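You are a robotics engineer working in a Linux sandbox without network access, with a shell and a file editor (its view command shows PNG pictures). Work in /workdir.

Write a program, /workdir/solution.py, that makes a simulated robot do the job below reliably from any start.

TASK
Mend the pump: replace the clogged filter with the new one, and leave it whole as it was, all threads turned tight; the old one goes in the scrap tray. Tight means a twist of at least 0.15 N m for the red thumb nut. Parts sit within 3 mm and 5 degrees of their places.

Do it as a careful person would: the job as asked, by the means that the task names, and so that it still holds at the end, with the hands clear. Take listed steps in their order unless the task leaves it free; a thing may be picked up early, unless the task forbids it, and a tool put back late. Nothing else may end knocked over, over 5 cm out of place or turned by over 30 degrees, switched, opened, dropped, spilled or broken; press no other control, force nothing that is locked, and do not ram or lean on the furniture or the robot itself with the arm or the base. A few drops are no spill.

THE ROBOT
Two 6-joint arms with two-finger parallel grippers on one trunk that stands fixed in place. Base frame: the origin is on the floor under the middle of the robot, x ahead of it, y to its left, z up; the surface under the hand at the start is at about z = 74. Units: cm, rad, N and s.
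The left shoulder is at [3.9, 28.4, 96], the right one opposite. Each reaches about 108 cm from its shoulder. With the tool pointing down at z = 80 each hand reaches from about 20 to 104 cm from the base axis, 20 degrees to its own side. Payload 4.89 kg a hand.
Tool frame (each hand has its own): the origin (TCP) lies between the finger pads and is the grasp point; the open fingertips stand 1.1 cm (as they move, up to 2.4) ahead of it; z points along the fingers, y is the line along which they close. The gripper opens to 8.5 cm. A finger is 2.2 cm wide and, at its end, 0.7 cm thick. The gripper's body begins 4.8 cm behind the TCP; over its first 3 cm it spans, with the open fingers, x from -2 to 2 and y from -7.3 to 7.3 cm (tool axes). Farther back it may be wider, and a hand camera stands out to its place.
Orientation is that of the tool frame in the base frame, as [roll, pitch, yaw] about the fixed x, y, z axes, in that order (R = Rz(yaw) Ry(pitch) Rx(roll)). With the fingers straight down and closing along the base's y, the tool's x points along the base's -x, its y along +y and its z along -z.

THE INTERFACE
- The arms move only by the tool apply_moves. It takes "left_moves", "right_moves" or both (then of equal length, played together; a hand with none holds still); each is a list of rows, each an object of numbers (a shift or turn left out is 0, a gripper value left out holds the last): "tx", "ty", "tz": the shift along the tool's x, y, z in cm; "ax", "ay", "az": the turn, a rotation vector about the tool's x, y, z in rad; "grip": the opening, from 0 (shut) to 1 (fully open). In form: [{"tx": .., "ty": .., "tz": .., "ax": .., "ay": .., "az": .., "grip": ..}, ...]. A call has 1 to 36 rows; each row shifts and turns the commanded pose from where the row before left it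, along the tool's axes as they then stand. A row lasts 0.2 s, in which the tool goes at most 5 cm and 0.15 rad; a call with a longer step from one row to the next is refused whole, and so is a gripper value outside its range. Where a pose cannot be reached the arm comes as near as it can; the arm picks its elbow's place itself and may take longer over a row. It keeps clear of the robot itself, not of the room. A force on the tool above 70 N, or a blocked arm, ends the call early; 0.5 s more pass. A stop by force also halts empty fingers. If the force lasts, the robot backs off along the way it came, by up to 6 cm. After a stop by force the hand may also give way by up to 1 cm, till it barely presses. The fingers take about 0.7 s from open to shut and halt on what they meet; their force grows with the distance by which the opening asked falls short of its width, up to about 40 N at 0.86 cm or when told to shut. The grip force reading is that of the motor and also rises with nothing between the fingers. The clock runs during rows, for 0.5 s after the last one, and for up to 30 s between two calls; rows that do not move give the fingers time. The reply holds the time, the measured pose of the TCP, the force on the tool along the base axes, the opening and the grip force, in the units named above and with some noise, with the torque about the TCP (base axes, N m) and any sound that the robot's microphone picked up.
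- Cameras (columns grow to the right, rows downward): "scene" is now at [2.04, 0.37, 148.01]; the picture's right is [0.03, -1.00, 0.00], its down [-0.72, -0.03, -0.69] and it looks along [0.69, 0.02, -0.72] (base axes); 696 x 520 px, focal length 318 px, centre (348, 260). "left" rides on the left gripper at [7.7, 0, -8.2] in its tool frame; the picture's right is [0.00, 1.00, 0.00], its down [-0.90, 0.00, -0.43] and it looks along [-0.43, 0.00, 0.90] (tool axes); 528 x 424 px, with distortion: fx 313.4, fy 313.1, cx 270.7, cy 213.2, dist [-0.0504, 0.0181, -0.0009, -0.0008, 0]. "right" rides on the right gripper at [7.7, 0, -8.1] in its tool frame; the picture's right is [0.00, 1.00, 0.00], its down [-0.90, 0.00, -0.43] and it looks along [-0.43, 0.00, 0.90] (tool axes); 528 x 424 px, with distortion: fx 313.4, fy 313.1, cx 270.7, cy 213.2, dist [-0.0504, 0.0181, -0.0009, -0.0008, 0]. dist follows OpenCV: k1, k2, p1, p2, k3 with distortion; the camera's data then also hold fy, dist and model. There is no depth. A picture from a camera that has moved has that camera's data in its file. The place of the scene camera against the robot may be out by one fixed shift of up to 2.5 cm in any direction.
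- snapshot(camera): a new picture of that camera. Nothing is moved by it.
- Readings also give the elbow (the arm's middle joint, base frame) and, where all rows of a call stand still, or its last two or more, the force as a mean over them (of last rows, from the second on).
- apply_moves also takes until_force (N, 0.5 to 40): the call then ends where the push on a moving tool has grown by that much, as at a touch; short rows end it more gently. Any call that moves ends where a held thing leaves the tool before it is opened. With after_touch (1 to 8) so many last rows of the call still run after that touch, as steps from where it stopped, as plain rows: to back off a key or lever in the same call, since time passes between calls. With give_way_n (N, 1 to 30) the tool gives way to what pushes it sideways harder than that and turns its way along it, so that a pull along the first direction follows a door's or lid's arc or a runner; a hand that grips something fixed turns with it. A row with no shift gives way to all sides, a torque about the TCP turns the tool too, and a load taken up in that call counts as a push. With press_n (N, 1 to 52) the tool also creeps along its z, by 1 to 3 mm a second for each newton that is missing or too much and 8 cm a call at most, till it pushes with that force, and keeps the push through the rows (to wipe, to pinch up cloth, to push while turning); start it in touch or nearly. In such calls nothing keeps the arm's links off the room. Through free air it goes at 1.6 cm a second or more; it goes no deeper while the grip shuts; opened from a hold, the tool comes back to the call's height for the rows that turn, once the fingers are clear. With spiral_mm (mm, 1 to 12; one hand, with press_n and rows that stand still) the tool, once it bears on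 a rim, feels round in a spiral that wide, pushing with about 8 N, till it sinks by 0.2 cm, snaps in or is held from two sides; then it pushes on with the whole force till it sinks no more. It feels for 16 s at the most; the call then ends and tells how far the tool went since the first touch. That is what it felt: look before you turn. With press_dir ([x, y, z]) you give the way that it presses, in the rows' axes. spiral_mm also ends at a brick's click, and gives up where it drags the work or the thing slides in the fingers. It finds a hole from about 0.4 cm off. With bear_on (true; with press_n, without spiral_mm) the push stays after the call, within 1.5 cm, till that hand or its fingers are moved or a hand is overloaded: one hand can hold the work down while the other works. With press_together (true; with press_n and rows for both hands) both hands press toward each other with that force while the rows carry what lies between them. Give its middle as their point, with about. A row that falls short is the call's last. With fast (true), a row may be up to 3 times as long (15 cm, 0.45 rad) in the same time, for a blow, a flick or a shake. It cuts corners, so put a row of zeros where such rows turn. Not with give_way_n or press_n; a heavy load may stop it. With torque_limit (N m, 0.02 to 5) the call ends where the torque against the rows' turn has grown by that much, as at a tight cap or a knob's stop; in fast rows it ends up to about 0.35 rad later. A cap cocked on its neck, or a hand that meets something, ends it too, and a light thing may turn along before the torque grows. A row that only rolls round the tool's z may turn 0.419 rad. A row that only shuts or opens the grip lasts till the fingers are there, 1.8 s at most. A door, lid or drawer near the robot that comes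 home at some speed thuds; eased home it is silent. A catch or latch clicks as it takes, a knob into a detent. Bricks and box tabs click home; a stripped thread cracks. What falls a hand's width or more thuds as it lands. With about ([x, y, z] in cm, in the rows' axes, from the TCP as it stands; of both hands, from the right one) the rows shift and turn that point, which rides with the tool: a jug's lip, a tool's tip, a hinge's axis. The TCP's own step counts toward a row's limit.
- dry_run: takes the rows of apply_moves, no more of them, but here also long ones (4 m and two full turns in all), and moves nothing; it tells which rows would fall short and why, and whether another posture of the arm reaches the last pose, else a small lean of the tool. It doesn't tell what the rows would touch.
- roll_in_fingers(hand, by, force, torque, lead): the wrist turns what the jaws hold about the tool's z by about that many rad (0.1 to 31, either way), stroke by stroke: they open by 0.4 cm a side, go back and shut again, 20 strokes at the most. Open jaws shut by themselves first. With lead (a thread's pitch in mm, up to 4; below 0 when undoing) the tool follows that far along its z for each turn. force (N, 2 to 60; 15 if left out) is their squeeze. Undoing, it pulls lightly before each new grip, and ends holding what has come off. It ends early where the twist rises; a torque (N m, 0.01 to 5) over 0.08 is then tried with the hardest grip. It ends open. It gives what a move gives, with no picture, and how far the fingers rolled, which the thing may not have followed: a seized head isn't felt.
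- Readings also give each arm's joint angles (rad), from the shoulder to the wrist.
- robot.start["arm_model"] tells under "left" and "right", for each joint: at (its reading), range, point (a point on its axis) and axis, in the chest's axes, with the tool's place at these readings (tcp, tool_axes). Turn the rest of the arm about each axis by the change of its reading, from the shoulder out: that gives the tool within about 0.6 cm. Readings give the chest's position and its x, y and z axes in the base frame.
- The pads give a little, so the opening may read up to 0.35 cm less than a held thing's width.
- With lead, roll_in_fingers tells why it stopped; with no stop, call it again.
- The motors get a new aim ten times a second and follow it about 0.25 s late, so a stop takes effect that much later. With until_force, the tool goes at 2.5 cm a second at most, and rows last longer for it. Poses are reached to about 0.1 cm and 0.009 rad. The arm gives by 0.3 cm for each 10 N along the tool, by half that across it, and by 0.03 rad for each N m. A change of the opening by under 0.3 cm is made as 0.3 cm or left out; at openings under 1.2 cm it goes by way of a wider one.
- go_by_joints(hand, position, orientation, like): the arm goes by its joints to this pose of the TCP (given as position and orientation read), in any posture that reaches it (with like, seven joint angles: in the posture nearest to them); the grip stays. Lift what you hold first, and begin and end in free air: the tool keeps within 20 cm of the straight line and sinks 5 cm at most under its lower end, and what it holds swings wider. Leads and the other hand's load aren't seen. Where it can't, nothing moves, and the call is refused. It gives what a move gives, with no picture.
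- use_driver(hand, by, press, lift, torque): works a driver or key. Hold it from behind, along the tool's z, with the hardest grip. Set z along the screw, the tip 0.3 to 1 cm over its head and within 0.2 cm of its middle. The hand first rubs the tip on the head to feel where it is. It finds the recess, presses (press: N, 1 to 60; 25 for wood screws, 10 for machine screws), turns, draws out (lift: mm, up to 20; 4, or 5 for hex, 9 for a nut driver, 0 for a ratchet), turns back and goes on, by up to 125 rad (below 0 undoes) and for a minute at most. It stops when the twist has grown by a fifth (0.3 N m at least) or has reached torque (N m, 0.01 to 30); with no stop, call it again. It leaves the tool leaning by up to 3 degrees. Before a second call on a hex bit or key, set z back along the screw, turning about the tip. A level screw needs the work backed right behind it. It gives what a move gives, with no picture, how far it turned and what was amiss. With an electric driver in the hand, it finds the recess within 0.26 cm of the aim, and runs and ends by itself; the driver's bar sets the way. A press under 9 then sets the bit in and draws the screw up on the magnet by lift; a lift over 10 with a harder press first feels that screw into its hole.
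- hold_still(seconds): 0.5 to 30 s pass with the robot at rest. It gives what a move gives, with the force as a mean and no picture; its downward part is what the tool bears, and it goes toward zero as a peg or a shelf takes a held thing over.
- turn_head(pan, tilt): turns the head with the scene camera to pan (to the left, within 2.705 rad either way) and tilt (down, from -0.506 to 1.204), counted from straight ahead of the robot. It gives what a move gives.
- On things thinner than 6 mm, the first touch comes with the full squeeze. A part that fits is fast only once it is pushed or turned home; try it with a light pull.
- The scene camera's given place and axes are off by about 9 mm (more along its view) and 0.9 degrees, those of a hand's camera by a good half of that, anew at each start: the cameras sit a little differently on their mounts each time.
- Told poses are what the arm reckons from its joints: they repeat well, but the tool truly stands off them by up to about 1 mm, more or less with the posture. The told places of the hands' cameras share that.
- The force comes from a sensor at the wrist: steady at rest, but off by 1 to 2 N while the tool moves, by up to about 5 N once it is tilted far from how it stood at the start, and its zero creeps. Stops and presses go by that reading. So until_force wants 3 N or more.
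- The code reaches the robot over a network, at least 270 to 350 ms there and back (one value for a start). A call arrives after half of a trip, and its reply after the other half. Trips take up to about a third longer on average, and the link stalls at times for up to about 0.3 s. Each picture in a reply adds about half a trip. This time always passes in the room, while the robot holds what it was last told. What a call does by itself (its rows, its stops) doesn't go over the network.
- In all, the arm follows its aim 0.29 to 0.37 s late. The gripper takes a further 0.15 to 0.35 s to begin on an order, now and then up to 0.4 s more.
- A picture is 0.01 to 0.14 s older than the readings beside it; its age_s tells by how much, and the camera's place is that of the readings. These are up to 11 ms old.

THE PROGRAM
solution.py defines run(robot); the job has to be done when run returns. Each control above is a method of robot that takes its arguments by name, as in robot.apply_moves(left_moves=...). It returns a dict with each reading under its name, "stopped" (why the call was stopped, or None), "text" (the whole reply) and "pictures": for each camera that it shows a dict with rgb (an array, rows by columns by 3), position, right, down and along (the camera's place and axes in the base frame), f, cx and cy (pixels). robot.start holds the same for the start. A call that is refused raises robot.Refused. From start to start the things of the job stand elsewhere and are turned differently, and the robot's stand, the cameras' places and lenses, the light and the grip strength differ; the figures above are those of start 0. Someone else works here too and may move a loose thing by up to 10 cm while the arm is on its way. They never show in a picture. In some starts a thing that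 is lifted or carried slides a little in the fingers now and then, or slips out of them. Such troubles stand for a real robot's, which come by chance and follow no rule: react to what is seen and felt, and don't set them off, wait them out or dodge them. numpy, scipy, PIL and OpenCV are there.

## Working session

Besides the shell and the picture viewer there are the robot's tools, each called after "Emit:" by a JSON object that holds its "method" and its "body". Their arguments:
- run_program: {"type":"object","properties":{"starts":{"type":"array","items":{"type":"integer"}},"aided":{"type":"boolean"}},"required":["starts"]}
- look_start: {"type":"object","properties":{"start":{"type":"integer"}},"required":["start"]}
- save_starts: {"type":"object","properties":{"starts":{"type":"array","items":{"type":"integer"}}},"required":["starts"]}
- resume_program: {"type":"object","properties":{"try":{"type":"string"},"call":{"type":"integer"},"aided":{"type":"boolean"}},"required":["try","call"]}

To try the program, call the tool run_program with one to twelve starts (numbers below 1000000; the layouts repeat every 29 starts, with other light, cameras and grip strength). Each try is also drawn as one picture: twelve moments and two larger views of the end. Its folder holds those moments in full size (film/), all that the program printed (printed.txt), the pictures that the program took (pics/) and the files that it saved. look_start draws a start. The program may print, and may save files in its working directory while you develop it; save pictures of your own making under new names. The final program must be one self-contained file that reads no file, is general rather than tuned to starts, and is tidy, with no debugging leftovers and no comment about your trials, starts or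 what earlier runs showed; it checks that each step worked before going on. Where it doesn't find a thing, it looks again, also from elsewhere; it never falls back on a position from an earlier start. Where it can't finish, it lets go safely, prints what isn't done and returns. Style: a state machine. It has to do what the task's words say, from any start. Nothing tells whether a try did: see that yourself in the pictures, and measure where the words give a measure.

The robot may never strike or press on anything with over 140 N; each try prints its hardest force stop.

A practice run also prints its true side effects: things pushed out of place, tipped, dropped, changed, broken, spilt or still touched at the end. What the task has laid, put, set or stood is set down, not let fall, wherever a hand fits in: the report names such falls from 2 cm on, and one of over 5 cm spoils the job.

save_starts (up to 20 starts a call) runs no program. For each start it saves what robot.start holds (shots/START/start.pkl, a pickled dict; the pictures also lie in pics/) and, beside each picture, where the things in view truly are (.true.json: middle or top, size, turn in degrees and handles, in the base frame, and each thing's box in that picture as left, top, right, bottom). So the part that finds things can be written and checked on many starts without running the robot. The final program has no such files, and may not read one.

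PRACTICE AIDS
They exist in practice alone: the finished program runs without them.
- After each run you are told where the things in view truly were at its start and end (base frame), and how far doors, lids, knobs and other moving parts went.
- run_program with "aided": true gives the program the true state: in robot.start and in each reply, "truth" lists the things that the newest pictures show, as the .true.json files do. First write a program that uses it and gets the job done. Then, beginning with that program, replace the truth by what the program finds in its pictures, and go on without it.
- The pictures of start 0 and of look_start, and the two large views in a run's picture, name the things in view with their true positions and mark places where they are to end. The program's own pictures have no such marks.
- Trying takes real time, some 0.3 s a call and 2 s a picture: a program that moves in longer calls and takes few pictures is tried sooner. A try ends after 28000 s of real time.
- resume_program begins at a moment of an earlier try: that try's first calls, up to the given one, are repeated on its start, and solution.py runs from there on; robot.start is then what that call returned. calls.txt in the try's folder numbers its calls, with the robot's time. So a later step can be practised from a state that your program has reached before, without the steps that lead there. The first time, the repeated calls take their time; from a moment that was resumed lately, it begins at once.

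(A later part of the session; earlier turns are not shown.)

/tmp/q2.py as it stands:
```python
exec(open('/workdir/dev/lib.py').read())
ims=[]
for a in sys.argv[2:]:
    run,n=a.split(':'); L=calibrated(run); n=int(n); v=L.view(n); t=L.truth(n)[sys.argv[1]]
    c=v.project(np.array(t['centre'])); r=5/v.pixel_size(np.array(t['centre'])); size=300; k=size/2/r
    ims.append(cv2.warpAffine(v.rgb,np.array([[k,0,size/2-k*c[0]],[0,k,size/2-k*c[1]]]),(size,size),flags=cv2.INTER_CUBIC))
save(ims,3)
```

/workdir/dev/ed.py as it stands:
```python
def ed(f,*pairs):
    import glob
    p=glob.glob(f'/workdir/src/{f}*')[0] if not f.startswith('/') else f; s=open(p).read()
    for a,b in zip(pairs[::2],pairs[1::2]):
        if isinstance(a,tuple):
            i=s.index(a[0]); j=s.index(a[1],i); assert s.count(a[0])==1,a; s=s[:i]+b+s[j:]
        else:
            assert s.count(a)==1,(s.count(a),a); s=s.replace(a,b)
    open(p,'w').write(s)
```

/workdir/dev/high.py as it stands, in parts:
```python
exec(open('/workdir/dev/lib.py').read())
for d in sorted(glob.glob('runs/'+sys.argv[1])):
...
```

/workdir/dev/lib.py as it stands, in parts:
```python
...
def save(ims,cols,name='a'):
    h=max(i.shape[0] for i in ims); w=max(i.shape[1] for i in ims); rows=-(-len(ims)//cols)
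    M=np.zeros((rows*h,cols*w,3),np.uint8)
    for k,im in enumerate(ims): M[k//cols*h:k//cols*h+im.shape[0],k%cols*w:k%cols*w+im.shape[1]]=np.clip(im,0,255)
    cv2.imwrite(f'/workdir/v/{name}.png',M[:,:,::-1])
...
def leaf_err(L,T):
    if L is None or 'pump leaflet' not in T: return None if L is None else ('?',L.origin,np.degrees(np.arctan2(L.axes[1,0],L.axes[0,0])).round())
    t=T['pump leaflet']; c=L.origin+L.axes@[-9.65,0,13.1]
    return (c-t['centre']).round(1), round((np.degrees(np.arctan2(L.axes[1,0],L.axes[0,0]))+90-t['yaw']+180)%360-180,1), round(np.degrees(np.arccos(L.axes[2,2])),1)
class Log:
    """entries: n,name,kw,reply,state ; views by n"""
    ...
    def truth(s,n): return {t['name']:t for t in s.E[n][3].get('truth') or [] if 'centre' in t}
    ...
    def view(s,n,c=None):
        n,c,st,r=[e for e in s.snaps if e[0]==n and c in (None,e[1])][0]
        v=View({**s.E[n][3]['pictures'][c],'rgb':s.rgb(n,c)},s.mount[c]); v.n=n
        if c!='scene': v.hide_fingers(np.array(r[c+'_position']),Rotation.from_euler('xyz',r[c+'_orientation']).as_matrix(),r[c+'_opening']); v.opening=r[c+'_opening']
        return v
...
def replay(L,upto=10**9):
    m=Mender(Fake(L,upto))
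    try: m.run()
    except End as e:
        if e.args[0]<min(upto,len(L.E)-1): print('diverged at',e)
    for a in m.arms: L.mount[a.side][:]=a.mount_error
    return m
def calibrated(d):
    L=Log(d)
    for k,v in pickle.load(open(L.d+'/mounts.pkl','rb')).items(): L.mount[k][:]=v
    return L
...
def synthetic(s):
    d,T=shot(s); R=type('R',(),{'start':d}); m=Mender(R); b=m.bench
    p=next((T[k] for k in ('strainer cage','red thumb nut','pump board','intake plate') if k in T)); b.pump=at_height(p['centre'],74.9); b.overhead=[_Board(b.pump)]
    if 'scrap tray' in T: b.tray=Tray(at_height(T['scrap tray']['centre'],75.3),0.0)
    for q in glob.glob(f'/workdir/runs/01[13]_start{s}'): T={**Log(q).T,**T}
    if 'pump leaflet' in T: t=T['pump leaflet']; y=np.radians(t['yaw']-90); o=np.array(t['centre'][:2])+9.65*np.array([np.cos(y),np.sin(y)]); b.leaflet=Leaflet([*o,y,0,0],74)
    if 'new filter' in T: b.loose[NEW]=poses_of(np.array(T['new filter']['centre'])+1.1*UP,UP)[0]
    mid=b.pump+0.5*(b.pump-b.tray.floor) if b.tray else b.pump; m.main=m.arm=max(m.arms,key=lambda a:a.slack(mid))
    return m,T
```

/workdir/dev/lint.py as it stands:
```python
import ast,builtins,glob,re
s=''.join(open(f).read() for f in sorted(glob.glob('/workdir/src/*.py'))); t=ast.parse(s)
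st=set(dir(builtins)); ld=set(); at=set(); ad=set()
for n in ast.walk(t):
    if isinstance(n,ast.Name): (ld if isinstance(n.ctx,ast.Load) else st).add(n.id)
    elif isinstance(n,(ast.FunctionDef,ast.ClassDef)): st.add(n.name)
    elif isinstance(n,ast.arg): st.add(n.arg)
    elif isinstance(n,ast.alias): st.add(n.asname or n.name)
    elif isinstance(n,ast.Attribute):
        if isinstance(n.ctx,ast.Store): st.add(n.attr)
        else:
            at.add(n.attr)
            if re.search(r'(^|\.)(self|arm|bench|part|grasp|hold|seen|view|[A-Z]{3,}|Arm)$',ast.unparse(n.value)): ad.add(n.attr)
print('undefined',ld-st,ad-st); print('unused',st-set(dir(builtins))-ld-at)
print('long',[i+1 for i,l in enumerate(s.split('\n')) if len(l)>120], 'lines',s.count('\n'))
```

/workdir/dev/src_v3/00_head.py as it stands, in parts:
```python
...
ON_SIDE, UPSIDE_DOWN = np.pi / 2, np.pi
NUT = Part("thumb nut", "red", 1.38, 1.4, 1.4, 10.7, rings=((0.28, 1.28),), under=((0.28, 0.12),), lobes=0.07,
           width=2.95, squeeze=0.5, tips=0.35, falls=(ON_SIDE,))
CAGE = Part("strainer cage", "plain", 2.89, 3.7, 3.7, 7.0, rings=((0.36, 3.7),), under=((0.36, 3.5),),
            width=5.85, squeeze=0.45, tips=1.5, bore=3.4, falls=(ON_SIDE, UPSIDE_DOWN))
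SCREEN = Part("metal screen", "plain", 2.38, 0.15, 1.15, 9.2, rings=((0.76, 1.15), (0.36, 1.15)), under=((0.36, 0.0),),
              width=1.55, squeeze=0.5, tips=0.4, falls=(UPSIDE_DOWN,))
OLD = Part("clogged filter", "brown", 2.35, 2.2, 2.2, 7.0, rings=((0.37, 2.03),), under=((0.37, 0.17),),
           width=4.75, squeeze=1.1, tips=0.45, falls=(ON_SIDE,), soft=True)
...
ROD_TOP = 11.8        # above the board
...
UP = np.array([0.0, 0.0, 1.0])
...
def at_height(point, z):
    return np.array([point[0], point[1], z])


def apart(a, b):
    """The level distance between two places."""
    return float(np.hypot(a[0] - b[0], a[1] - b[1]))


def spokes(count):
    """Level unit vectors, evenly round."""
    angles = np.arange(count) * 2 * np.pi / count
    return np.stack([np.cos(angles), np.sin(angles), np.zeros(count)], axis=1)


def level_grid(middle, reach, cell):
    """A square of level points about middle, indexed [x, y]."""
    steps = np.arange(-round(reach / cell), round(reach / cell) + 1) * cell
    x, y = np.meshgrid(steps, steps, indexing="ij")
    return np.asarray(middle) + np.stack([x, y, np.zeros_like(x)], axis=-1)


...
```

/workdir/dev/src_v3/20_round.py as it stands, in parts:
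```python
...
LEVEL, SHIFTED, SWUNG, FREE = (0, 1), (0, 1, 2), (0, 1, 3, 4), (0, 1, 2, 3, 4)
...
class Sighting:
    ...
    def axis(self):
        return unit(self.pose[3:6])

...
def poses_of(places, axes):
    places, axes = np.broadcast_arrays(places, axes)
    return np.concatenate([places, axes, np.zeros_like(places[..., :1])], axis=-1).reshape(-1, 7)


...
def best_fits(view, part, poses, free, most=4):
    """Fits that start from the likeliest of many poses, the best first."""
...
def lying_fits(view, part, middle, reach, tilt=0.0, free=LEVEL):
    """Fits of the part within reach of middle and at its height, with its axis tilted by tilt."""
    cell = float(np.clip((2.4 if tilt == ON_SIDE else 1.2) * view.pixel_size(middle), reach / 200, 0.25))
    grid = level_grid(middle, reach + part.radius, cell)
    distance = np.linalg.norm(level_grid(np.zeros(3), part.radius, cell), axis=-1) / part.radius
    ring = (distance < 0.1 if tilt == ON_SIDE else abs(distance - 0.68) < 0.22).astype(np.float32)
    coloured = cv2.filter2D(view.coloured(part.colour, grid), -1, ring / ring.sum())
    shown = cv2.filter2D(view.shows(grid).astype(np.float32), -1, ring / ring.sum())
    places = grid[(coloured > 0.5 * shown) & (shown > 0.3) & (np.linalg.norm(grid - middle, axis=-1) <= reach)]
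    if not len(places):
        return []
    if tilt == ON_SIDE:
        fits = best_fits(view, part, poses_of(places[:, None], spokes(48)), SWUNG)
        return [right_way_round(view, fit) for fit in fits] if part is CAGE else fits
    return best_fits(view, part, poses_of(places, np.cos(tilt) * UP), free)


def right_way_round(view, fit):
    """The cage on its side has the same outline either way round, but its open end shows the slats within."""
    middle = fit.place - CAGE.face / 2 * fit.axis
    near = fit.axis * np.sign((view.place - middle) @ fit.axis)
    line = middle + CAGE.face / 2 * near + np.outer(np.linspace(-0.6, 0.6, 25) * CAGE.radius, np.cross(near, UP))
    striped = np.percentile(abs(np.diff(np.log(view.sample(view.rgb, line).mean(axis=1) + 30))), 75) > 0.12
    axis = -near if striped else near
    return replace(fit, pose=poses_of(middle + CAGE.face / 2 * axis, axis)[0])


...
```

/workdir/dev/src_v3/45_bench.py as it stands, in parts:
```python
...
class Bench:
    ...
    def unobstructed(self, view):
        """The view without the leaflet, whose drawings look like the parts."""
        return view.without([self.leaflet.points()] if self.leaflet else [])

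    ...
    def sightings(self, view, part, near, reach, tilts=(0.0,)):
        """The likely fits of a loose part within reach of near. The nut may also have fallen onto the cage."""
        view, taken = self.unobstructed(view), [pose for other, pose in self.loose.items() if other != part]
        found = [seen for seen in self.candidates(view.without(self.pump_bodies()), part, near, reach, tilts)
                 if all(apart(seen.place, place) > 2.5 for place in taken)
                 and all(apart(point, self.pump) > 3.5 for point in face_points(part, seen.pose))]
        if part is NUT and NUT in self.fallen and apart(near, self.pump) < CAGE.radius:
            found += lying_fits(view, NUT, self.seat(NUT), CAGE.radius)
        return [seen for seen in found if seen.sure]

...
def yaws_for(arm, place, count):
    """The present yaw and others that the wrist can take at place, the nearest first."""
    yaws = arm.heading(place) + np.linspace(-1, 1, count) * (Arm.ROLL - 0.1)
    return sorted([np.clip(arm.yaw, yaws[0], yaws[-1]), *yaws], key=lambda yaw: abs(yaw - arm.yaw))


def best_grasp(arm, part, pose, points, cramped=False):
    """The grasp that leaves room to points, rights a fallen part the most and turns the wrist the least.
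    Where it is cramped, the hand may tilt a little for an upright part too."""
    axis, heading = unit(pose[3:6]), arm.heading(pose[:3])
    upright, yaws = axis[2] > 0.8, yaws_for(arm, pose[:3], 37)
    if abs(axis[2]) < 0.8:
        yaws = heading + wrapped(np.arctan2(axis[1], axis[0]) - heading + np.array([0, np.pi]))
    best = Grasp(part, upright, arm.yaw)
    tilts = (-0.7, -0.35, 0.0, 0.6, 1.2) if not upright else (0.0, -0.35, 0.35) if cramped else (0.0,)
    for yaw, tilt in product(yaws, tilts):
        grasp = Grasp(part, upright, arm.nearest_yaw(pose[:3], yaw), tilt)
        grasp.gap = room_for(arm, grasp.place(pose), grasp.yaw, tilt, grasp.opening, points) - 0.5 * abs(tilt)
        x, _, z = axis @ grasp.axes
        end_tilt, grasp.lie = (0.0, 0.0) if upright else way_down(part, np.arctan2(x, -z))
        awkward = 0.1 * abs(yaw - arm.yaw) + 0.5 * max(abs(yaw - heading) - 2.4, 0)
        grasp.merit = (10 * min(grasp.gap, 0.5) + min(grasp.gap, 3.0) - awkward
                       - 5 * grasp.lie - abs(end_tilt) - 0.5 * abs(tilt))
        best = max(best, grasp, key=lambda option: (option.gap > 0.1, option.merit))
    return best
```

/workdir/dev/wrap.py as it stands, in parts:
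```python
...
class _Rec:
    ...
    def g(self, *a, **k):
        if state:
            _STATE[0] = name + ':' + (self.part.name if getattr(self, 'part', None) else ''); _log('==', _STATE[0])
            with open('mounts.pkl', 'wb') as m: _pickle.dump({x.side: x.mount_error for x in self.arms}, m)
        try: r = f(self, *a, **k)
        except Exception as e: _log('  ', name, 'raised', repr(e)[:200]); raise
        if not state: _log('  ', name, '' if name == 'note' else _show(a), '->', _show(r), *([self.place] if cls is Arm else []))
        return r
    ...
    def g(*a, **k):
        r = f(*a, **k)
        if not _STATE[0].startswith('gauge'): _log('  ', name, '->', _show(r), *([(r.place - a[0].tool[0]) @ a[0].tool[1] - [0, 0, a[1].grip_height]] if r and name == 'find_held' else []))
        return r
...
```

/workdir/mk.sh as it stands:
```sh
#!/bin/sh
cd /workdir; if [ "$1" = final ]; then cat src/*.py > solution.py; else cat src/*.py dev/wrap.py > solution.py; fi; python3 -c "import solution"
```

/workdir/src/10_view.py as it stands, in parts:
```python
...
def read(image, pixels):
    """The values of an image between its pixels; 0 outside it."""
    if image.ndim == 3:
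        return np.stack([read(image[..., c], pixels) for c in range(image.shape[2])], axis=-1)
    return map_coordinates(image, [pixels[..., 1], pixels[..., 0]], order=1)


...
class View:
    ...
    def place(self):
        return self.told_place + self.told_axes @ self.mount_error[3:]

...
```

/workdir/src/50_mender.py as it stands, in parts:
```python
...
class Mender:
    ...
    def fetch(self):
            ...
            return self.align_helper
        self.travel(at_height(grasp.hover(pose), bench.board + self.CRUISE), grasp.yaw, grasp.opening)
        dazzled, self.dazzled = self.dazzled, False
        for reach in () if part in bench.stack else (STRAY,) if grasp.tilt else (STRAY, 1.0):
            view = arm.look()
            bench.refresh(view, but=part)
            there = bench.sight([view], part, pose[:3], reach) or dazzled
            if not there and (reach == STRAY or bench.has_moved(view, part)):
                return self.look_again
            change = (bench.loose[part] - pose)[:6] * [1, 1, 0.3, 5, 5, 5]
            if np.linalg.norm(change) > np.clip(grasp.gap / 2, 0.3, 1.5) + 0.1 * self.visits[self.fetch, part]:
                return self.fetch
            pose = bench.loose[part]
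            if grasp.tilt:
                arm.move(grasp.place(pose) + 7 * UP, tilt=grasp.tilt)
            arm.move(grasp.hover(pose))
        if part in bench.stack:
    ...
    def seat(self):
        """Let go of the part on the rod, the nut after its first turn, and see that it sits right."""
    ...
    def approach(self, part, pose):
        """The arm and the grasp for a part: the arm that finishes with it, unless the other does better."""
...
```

View /workdir/v/a.png

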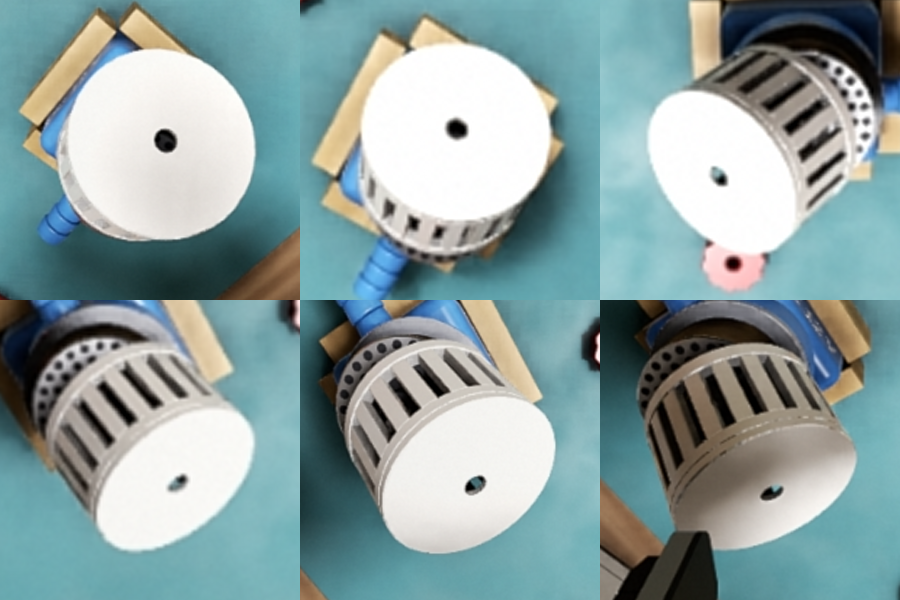

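```bash
cd /workdir && python3 - <<'E'
exec(open('dev/ed.py').read())
ed('20',"def right_way_round(",'''def hanging_fits(view, tip):
    """Fits of the cage hanging askew on the rod's tip, like a hat on a peg."""
    poses = []
    for tilt, off_centre in product(np.arange(0.05, 0.75, 0.1), np.arange(0.5, 2.7, 0.15)):
        axes, downhill = (np.sin(angle) * spokes(72) + np.cos(angle) * UP for angle in (tilt, tilt + np.pi / 2))
        poses.append(poses_of(tip + off_centre * downhill + 0.3 * axes, axes))
    return [fit for fit in best_fits(view, CAGE, np.concatenate(poses), FREE) if fit.merit > 0.85]


def right_way_round(''')
ed('45',"""The nut may also have fallen onto the cage.\"\"\"""","""Nut and cage may also have fallen onto the pump.\"\"\"""",
"""        if part is NUT and NUT in self.fallen and apart(near, self.pump) < CAGE.radius:
            found += lying_fits(view, NUT, self.seat(NUT), CAGE.radius)
""","""        if part in self.fallen & {NUT, CAGE} and apart(near, self.pump) < CAGE.radius + 1.5:
            tip = self.pump + ROD_TOP * UP
            found += hanging_fits(view, tip) if part is CAGE else lying_fits(view, NUT, self.seat(NUT), CAGE.radius)
""",
"""    upright, yaws = axis[2] > 0.8, yaws_for(arm, pose[:3], 37)
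    if abs(axis[2]) < 0.8:""","""    upright, yaws = axis[2] > 0.92, yaws_for(arm, pose[:3], 37)
    if abs(axis[2]) < 0.92:""")
E
cat > /tmp/a.py <<'E'
exec(open('/workdir/dev/lib.py').read())
sh=lambda f:f'<{f.place.round(2)}{f.axis.round(2)} s{f.support:.2f} d{f.detail:.1f} v{f.in_view:.2f} c{f.colour:.2f}>'
L=calibrated('022_start19'); m=replay(L,30); b=m.bench; b.fallen={CAGE}; b.stack=[OLD,SCREEN]
for n in (90,92,94,96,98,100):
    t=time.time(); S=b.sightings(L.view(n),CAGE,b.pump,2.9); print(n,[sh(f) for f in S][:2],round(time.time()-t,1))
    if n==90 and S:
        b.loose[CAGE]=S[0].pose; a,g=m.approach(CAGE,S[0].pose); print(a.side,g.yaw,g.tilt,g.lie,g.gap,g.place(S[0].pose))
# false positives: views of lost cages that were elsewhere
for d in sorted(glob.glob('/workdir/runs/01[67]_*')+glob.glob('/workdir/runs/022_*')):
    L=calibrated(d)
    for n,c,st,_ in L.snaps:
        if st=='lost:strainer cage':
            p=at_height(L.T['intake plate']['centre'],74.88); print(d[-11:],n,L.truth(n).get('strainer cage',{}).get('centre'),[sh(f) for f in hanging_fits(L.view(n),p+ROD_TOP*UP) if f.sure][:1])
# all odd tilts seen at rest
for d in sorted(glob.glob('/workdir/runs/01[3-7]_*')+glob.glob('/workdir/runs/022_*')):
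    L=Log(d); seen={}
    for n,c,st,_ in L.snaps:
        for k,t in L.truth(n).items():
            if st.split(':')[0] in ('search','fetch','look_again') and st.split(':')[1] and st.split(':')[1] in k and min(abs(t.get('tilt',0)-x) for x in (0,90,180))>8: seen.setdefault((k,t['tilt']//5*5),[]).append(n)
    if seen: print(d[-11:],{k:v[:6] for k,v in seen.items()})
E
OMP_NUM_THREADS=1 python3 /tmp/a.py
```

```text
90 [] 0.5
92 ['<[71.6  -4.67 86.88][ 0.21 -0.55  0.81] s0.97 d0.9 v1.00 c1.00>', '<[71.56 -4.54 86.7 ][ 0.2  -0.45  0.87] s0.89 d0.6 v1.00 c1.00>'] 0.4
94 [] 0.5
96 [] 0.4
98 [] 0.5
100 [] 0.5
016_start35 128 [83.9, 14.3, 77.9] []
016_start35 369 [73.9, 13.0, 76.7] []
016_start35 392 [74.1, 13.1, 76.7] []
016_start41 113 [65.3, -32.0, 76.7] []
016_start41 269 [75.3, -24.1, 76.7] []
016_start41 331 [75.4, -24.8, 76.7] []
016_start41 369 [74.4, -19.9, 76.7] []
016_start41 393 [74.5, -21.2, 76.7] []
016_start43 113 [65.5, -16.9, 76.7] []
016_start43 419 [69.9, -13.9, 76.7] []
017_start10 80 [70.6, 3.0, 83.7] []
017_start10 247 [70.7, 14.3, 76.7] []
017_start13 206 [78.9, 8.0, 76.7] []
017_start29 239 [75.0, -13.9, 76.7] ['<[74.64 -3.91 85.28][-0.21 -0.58  0.79] s0.66 d0.7 v1.00 c0.73>']
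017_start38 81 [70.5, -6.0, 76.7] ['<[77.82  0.39 85.44][-0.48 -0.4   0.78] s0.73 d0.6 v1.00 c0.71>']
/017_start6 102 [79.7, 18.4, 76.7] ['<[79.87  4.   85.25][0.07 0.58 0.81] s0.67 d0.7 v1.00 c0.78>']
022_start18 87 [70.5, -7.0, 83.7] ['<[70.97 -7.42 86.18][ 0.06 -0.08  1.  ] s0.78 d0.5 v1.00 c1.00>']
022_start19 90 [71.2, -3.7, 85.1] ['<[71.59 -4.65 86.6 ][ 0.22 -0.55  0.8 ] s0.97 d1.0 v1.00 c1.00>']
022_start22 249 [76.9, -2.1, 76.7] []
022_start23 213 [76.7, 2.9, 76.7] []
022_start23 233 [73.3, 5.6, 77.9] []
022_start23 255 [78.1, 2.1, 76.7] []
022_start28 87 [79.6, 16.0, 77.9] []Traceback (most recent call last):
  File "/tmp/a.py", line 16, in <module>
    L=Log(d); seen={}
  File "<string>", line 51, in __init__
FileNotFoundError: [Errno 2] No such file or directory: '/workdir/runs/014_start1/log.pkl'
```

```bash
cd /workdir && sed -i 's/FREE) if fit.merit > 0.85\]/FREE) if fit.merit > 1.05]/' src/20_round.py && cat > /tmp/a.py <<'E'
exec(open('/workdir/dev/lib.py').read())
L=calibrated('022_start19'); m=replay(L,30); b=m.bench; print(b.pump,leaf_err(b.leaflet,L.T))
save([(lambda u:u.rgb*(0.4+0.6*u.clear[...,None]))(b.unobstructed(L.view(n))) for n in (90,94,96,98)],2)
for d in sorted(glob.glob('/workdir/runs/01[3567]_*')+glob.glob('/workdir/runs/022_*')):
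    L=Log(d); seen={}
    for n,c,st,_ in L.snaps:
        for k,t in L.truth(n).items():
            if st.split(':')[0] in ('search','fetch','look_again') and st.split(':')[1] and st.split(':')[1] in k and min(abs(t.get('tilt',0)-x) for x in (0,90,180))>8: seen.setdefault((k,t['tilt']//5*5),[]).append(n)
    if seen: print(d[-11:],{k:v[:6] for k,v in seen.items()})
E
OMP_NUM_THREADS=1 python3 /tmp/a.py
```

```text
[70.548 -1.943 74.825] (array([ 0.1, -0.2, -0.1]), np.float64(0.4), np.float64(0.3))
015_start17 {('new filter', 15): [116, 118]}
015_start56 {('new filter', 10): [189, 191]}
016_start34 {('metal screen', 50): [129, 131, 133, 135, 137, 139]}
022_start19 {('strainer cage', 35): [92, 94, 96, 98, 100, 102]}
```

View /workdir/v/a.png

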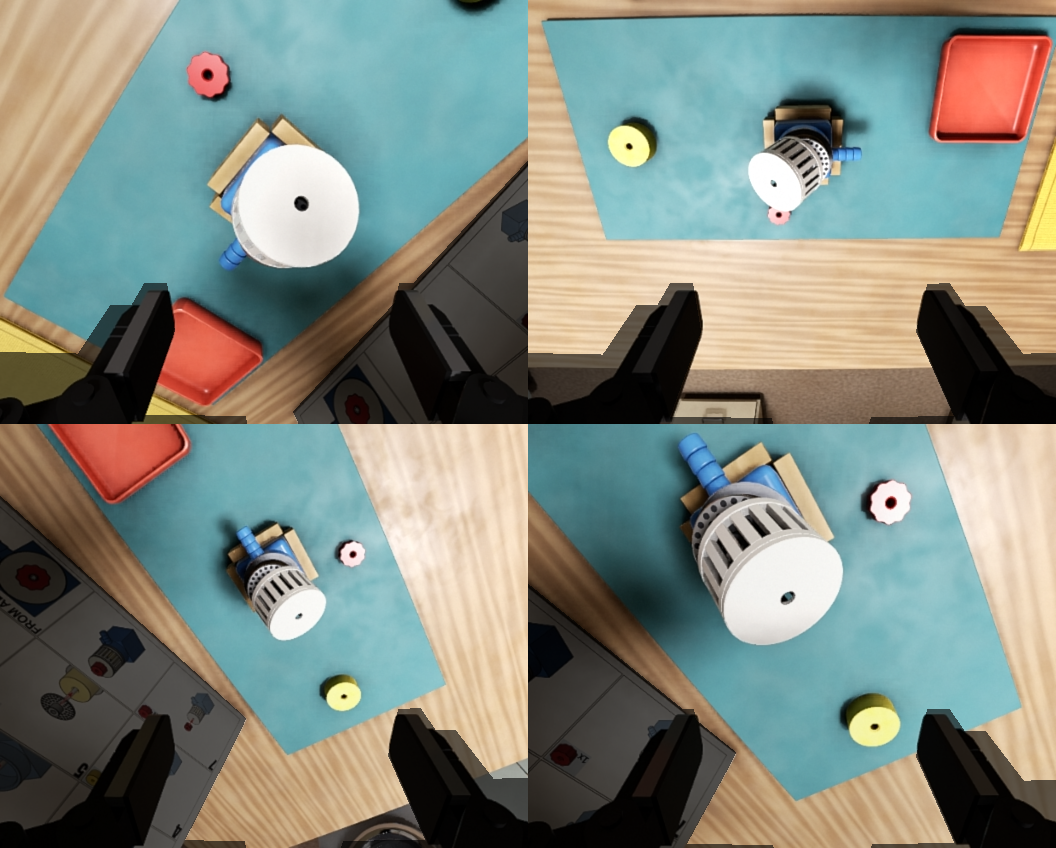

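```bash
cd /workdir && python3 - <<'E'
exec(open('dev/ed.py').read())
ed('20',("    poses = []\n    for tilt, off_centre","    return [fit for fit in best_fits(view, CAGE, np.con"),
"""    poses = [poses_of(tip + aside * spokes(60) + rise * UP, leaning(tilt, 60))
             for tilt, aside, rise in product(np.arange(0.05, 0.8, 0.12), np.arange(0.5, 3.6, 0.2), (-0.1, 0.5, 1.2))]
""",
("    if tilt == ON_SIDE:\n        fits = best_fits","def hanging_fits"),
"""    if tilt in (0, UPSIDE_DOWN):
        return best_fits(view, part, poses_of(places, np.cos(tilt) * UP), free)
    fits = best_fits(view, part, poses_of(places[:, None], leaning(tilt, 48)), SWUNG)
    return [right_way_round(view, fit) for fit in fits] if part is CAGE and tilt == ON_SIDE else fits


""",
"(2.4 if tilt == ON_SIDE else 1.2)","(1.2 if tilt in (0, UPSIDE_DOWN) else 2.4)")
ed('00',"def level_grid(",'''def leaning(tilt, count):
    """Unit vectors at that angle from the upright, evenly round."""
    return np.sin(tilt) * spokes(count) + np.cos(tilt) * UP


def level_grid(''')
E
cat > /tmp/a.py <<'E'
exec(open('/workdir/dev/lib.py').read())
sh=lambda f:f'<{f.place.round(2)}{f.axis.round(2)} s{f.support:.2f} d{f.detail:.1f} v{f.in_view:.2f} c{f.colour:.2f}>'
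L=calibrated('022_start19'); m=replay(L,30); b=m.bench; b.fallen={CAGE}; b.stack=[OLD,SCREEN]
for n in (90,92,94,96,98,100):
    t=time.time(); S=b.sightings(L.view(n),CAGE,b.pump,2.9); print(n,[sh(f) for f in S][:2],round(time.time()-t,1))
    if n==90 and S:
        b.loose[CAGE]=S[0].pose; a,g=m.approach(CAGE,S[0].pose); print(a.side,g.yaw,g.tilt,g.lie,g.gap,g.place(S[0].pose))
L=calibrated('016_start34'); m=replay(L,30); b=m.bench; b.fallen={SCREEN}; b.stack=[OLD]
for n,c,st,_ in L.snaps:
    t=L.truth(n).get('metal screen')
    if t and n>125 and t['tilt']>30:
        v=L.view(n); t0=time.time(); S=b.sightings(v,SCREEN,np.array(t['centre'])+[1,0,0],4,(0,0.5,0.8,1.1,np.pi-1.1,np.pi-.8,np.pi-.5,np.pi)); S.sort(key=lambda f:-f.merit)
        print(n,t['centre'],t['tilt'],round(np.linalg.norm(v.place-t['centre'])),[sh(f) for f in S][:1],round(time.time()-t0,1))
E
OMP_NUM_THREADS=1 python3 /tmp/a.py;  OMP_NUM_THREADS=1 python3 /tmp/q2.py 'metal screen' 016_start34:129 016_start34:131 016_start34:133
```

```text
90 ['<[71.59 -4.65 86.6 ][ 0.22 -0.55  0.8 ] s0.97 d1.0 v1.00 c1.00>', '<[71.59 -4.65 86.6 ][ 0.22 -0.55  0.8 ] s0.97 d1.0 v1.00 c1.00>'] 0.7
right 1.9438482502814893 -0.35 0.0 0.9839448358851104 [71.318 -3.954 86.08 ]
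92 ['<[71.6  -4.67 86.88][ 0.21 -0.55  0.81] s0.97 d0.9 v1.00 c1.00>', '<[71.6  -4.67 86.88][ 0.21 -0.55  0.81] s0.97 d0.9 v1.00 c1.00>'] 0.7
94 ['<[71.51 -4.63 86.78][ 0.21 -0.55  0.81] s0.94 d1.0 v1.00 c1.00>', '<[71.49 -4.62 86.84][ 0.21 -0.55  0.8 ] s0.92 d1.0 v1.00 c1.00>'] 0.7
96 ['<[71.59 -4.61 86.63][ 0.21 -0.55  0.81] s0.97 d1.0 v1.00 c1.00>', '<[71.59 -4.61 86.63][ 0.21 -0.55  0.81] s0.97 d1.0 v1.00 c1.00>'] 0.7
98 ['<[71.55 -4.73 86.53][ 0.22 -0.55  0.8 ] s0.98 d1.0 v1.00 c1.00>', '<[71.55 -4.73 86.53][ 0.22 -0.55  0.8 ] s0.98 d1.0 v1.00 c1.00>'] 0.7
100 ['<[71.65 -4.74 86.47][ 0.23 -0.56  0.79] s0.98 d0.9 v0.93 c1.00>'] 0.7
127 [66.9, -21.9, 77.1] 53 31 ['<[ 69.72 -15.53  82.56][-0.02  0.03 -1.  ] s0.89 d0.6 v0.84 c1.00>'] 14.8
129 [66.9, -21.9, 77.1] 53 43 [] 13.8
131 [66.9, -21.9, 77.1] 53 39 ['<[ 67.16 -21.8   76.63][-0.64 -0.47  0.61] s0.77 d0.7 v1.00 c0.66>'] 13.5
133 [66.9, -21.9, 77.1] 53 38 [] 14.7
135 [66.9, -21.9, 77.1] 53 49 [] 0.0
137 [66.9, -21.9, 77.1] 53 51 [] 0.0
139 [66.9, -21.9, 77.1] 53 33 ['<[ 65.46 -20.71  75.73][-0.75 -0.18  0.63] s1.00 d0.0 v0.40 c1.00>'] 16.0
141 [66.9, -21.9, 77.1] 53 24 [] 15.0
143 [66.9, -21.9, 77.1] 53 39 [] 10.9
145 [66.9, -21.9, 77.1] 53 37 [] 10.1
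147 [66.9, -21.9, 77.1] 53 37 [] 11.2
155 [66.9, -21.9, 77.1] 53 57 ['<[ 67.03 -21.88  76.63][-0.67 -0.39  0.63] s0.87 d0.0 v1.00 c0.80>'] 11.9
161 [66.9, -21.9, 77.1] 53 24 [] 16.4
```

View /workdir/v/a.png

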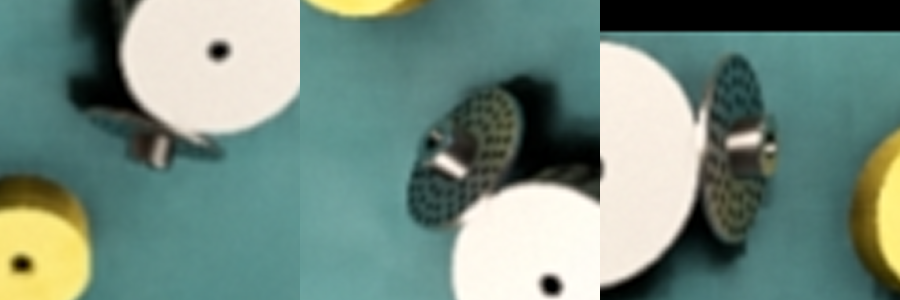

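```bash
cd /workdir && python3 - <<'E'
exec(open('dev/ed.py').read())
ed('20',("    if tilt in (0, UPSIDE_DOWN):\n        return best_fits","def hanging_fits"),
"""    if tilt == ON_SIDE:
        fits = best_fits(view, part, poses_of(places[:, None], spokes(48)), SWUNG)
        return [right_way_round(view, fit) for fit in fits] if part is CAGE else fits
    return best_fits(view, part, poses_of(places, np.cos(tilt) * UP), free)


""","(1.2 if tilt in (0, UPSIDE_DOWN) else 2.4)","(2.4 if tilt == ON_SIDE else 1.2)",
"leaning(tilt, 60))","np.sin(tilt) * spokes(60) + np.cos(tilt) * UP)")
ed('00',("def leaning(","def level_grid("),"")
E
./mk.sh && python3 dev/lint.py
```

```text
undefined set() set()
unused {'_', '__init__'}
long [265, 936] lines 1742
```

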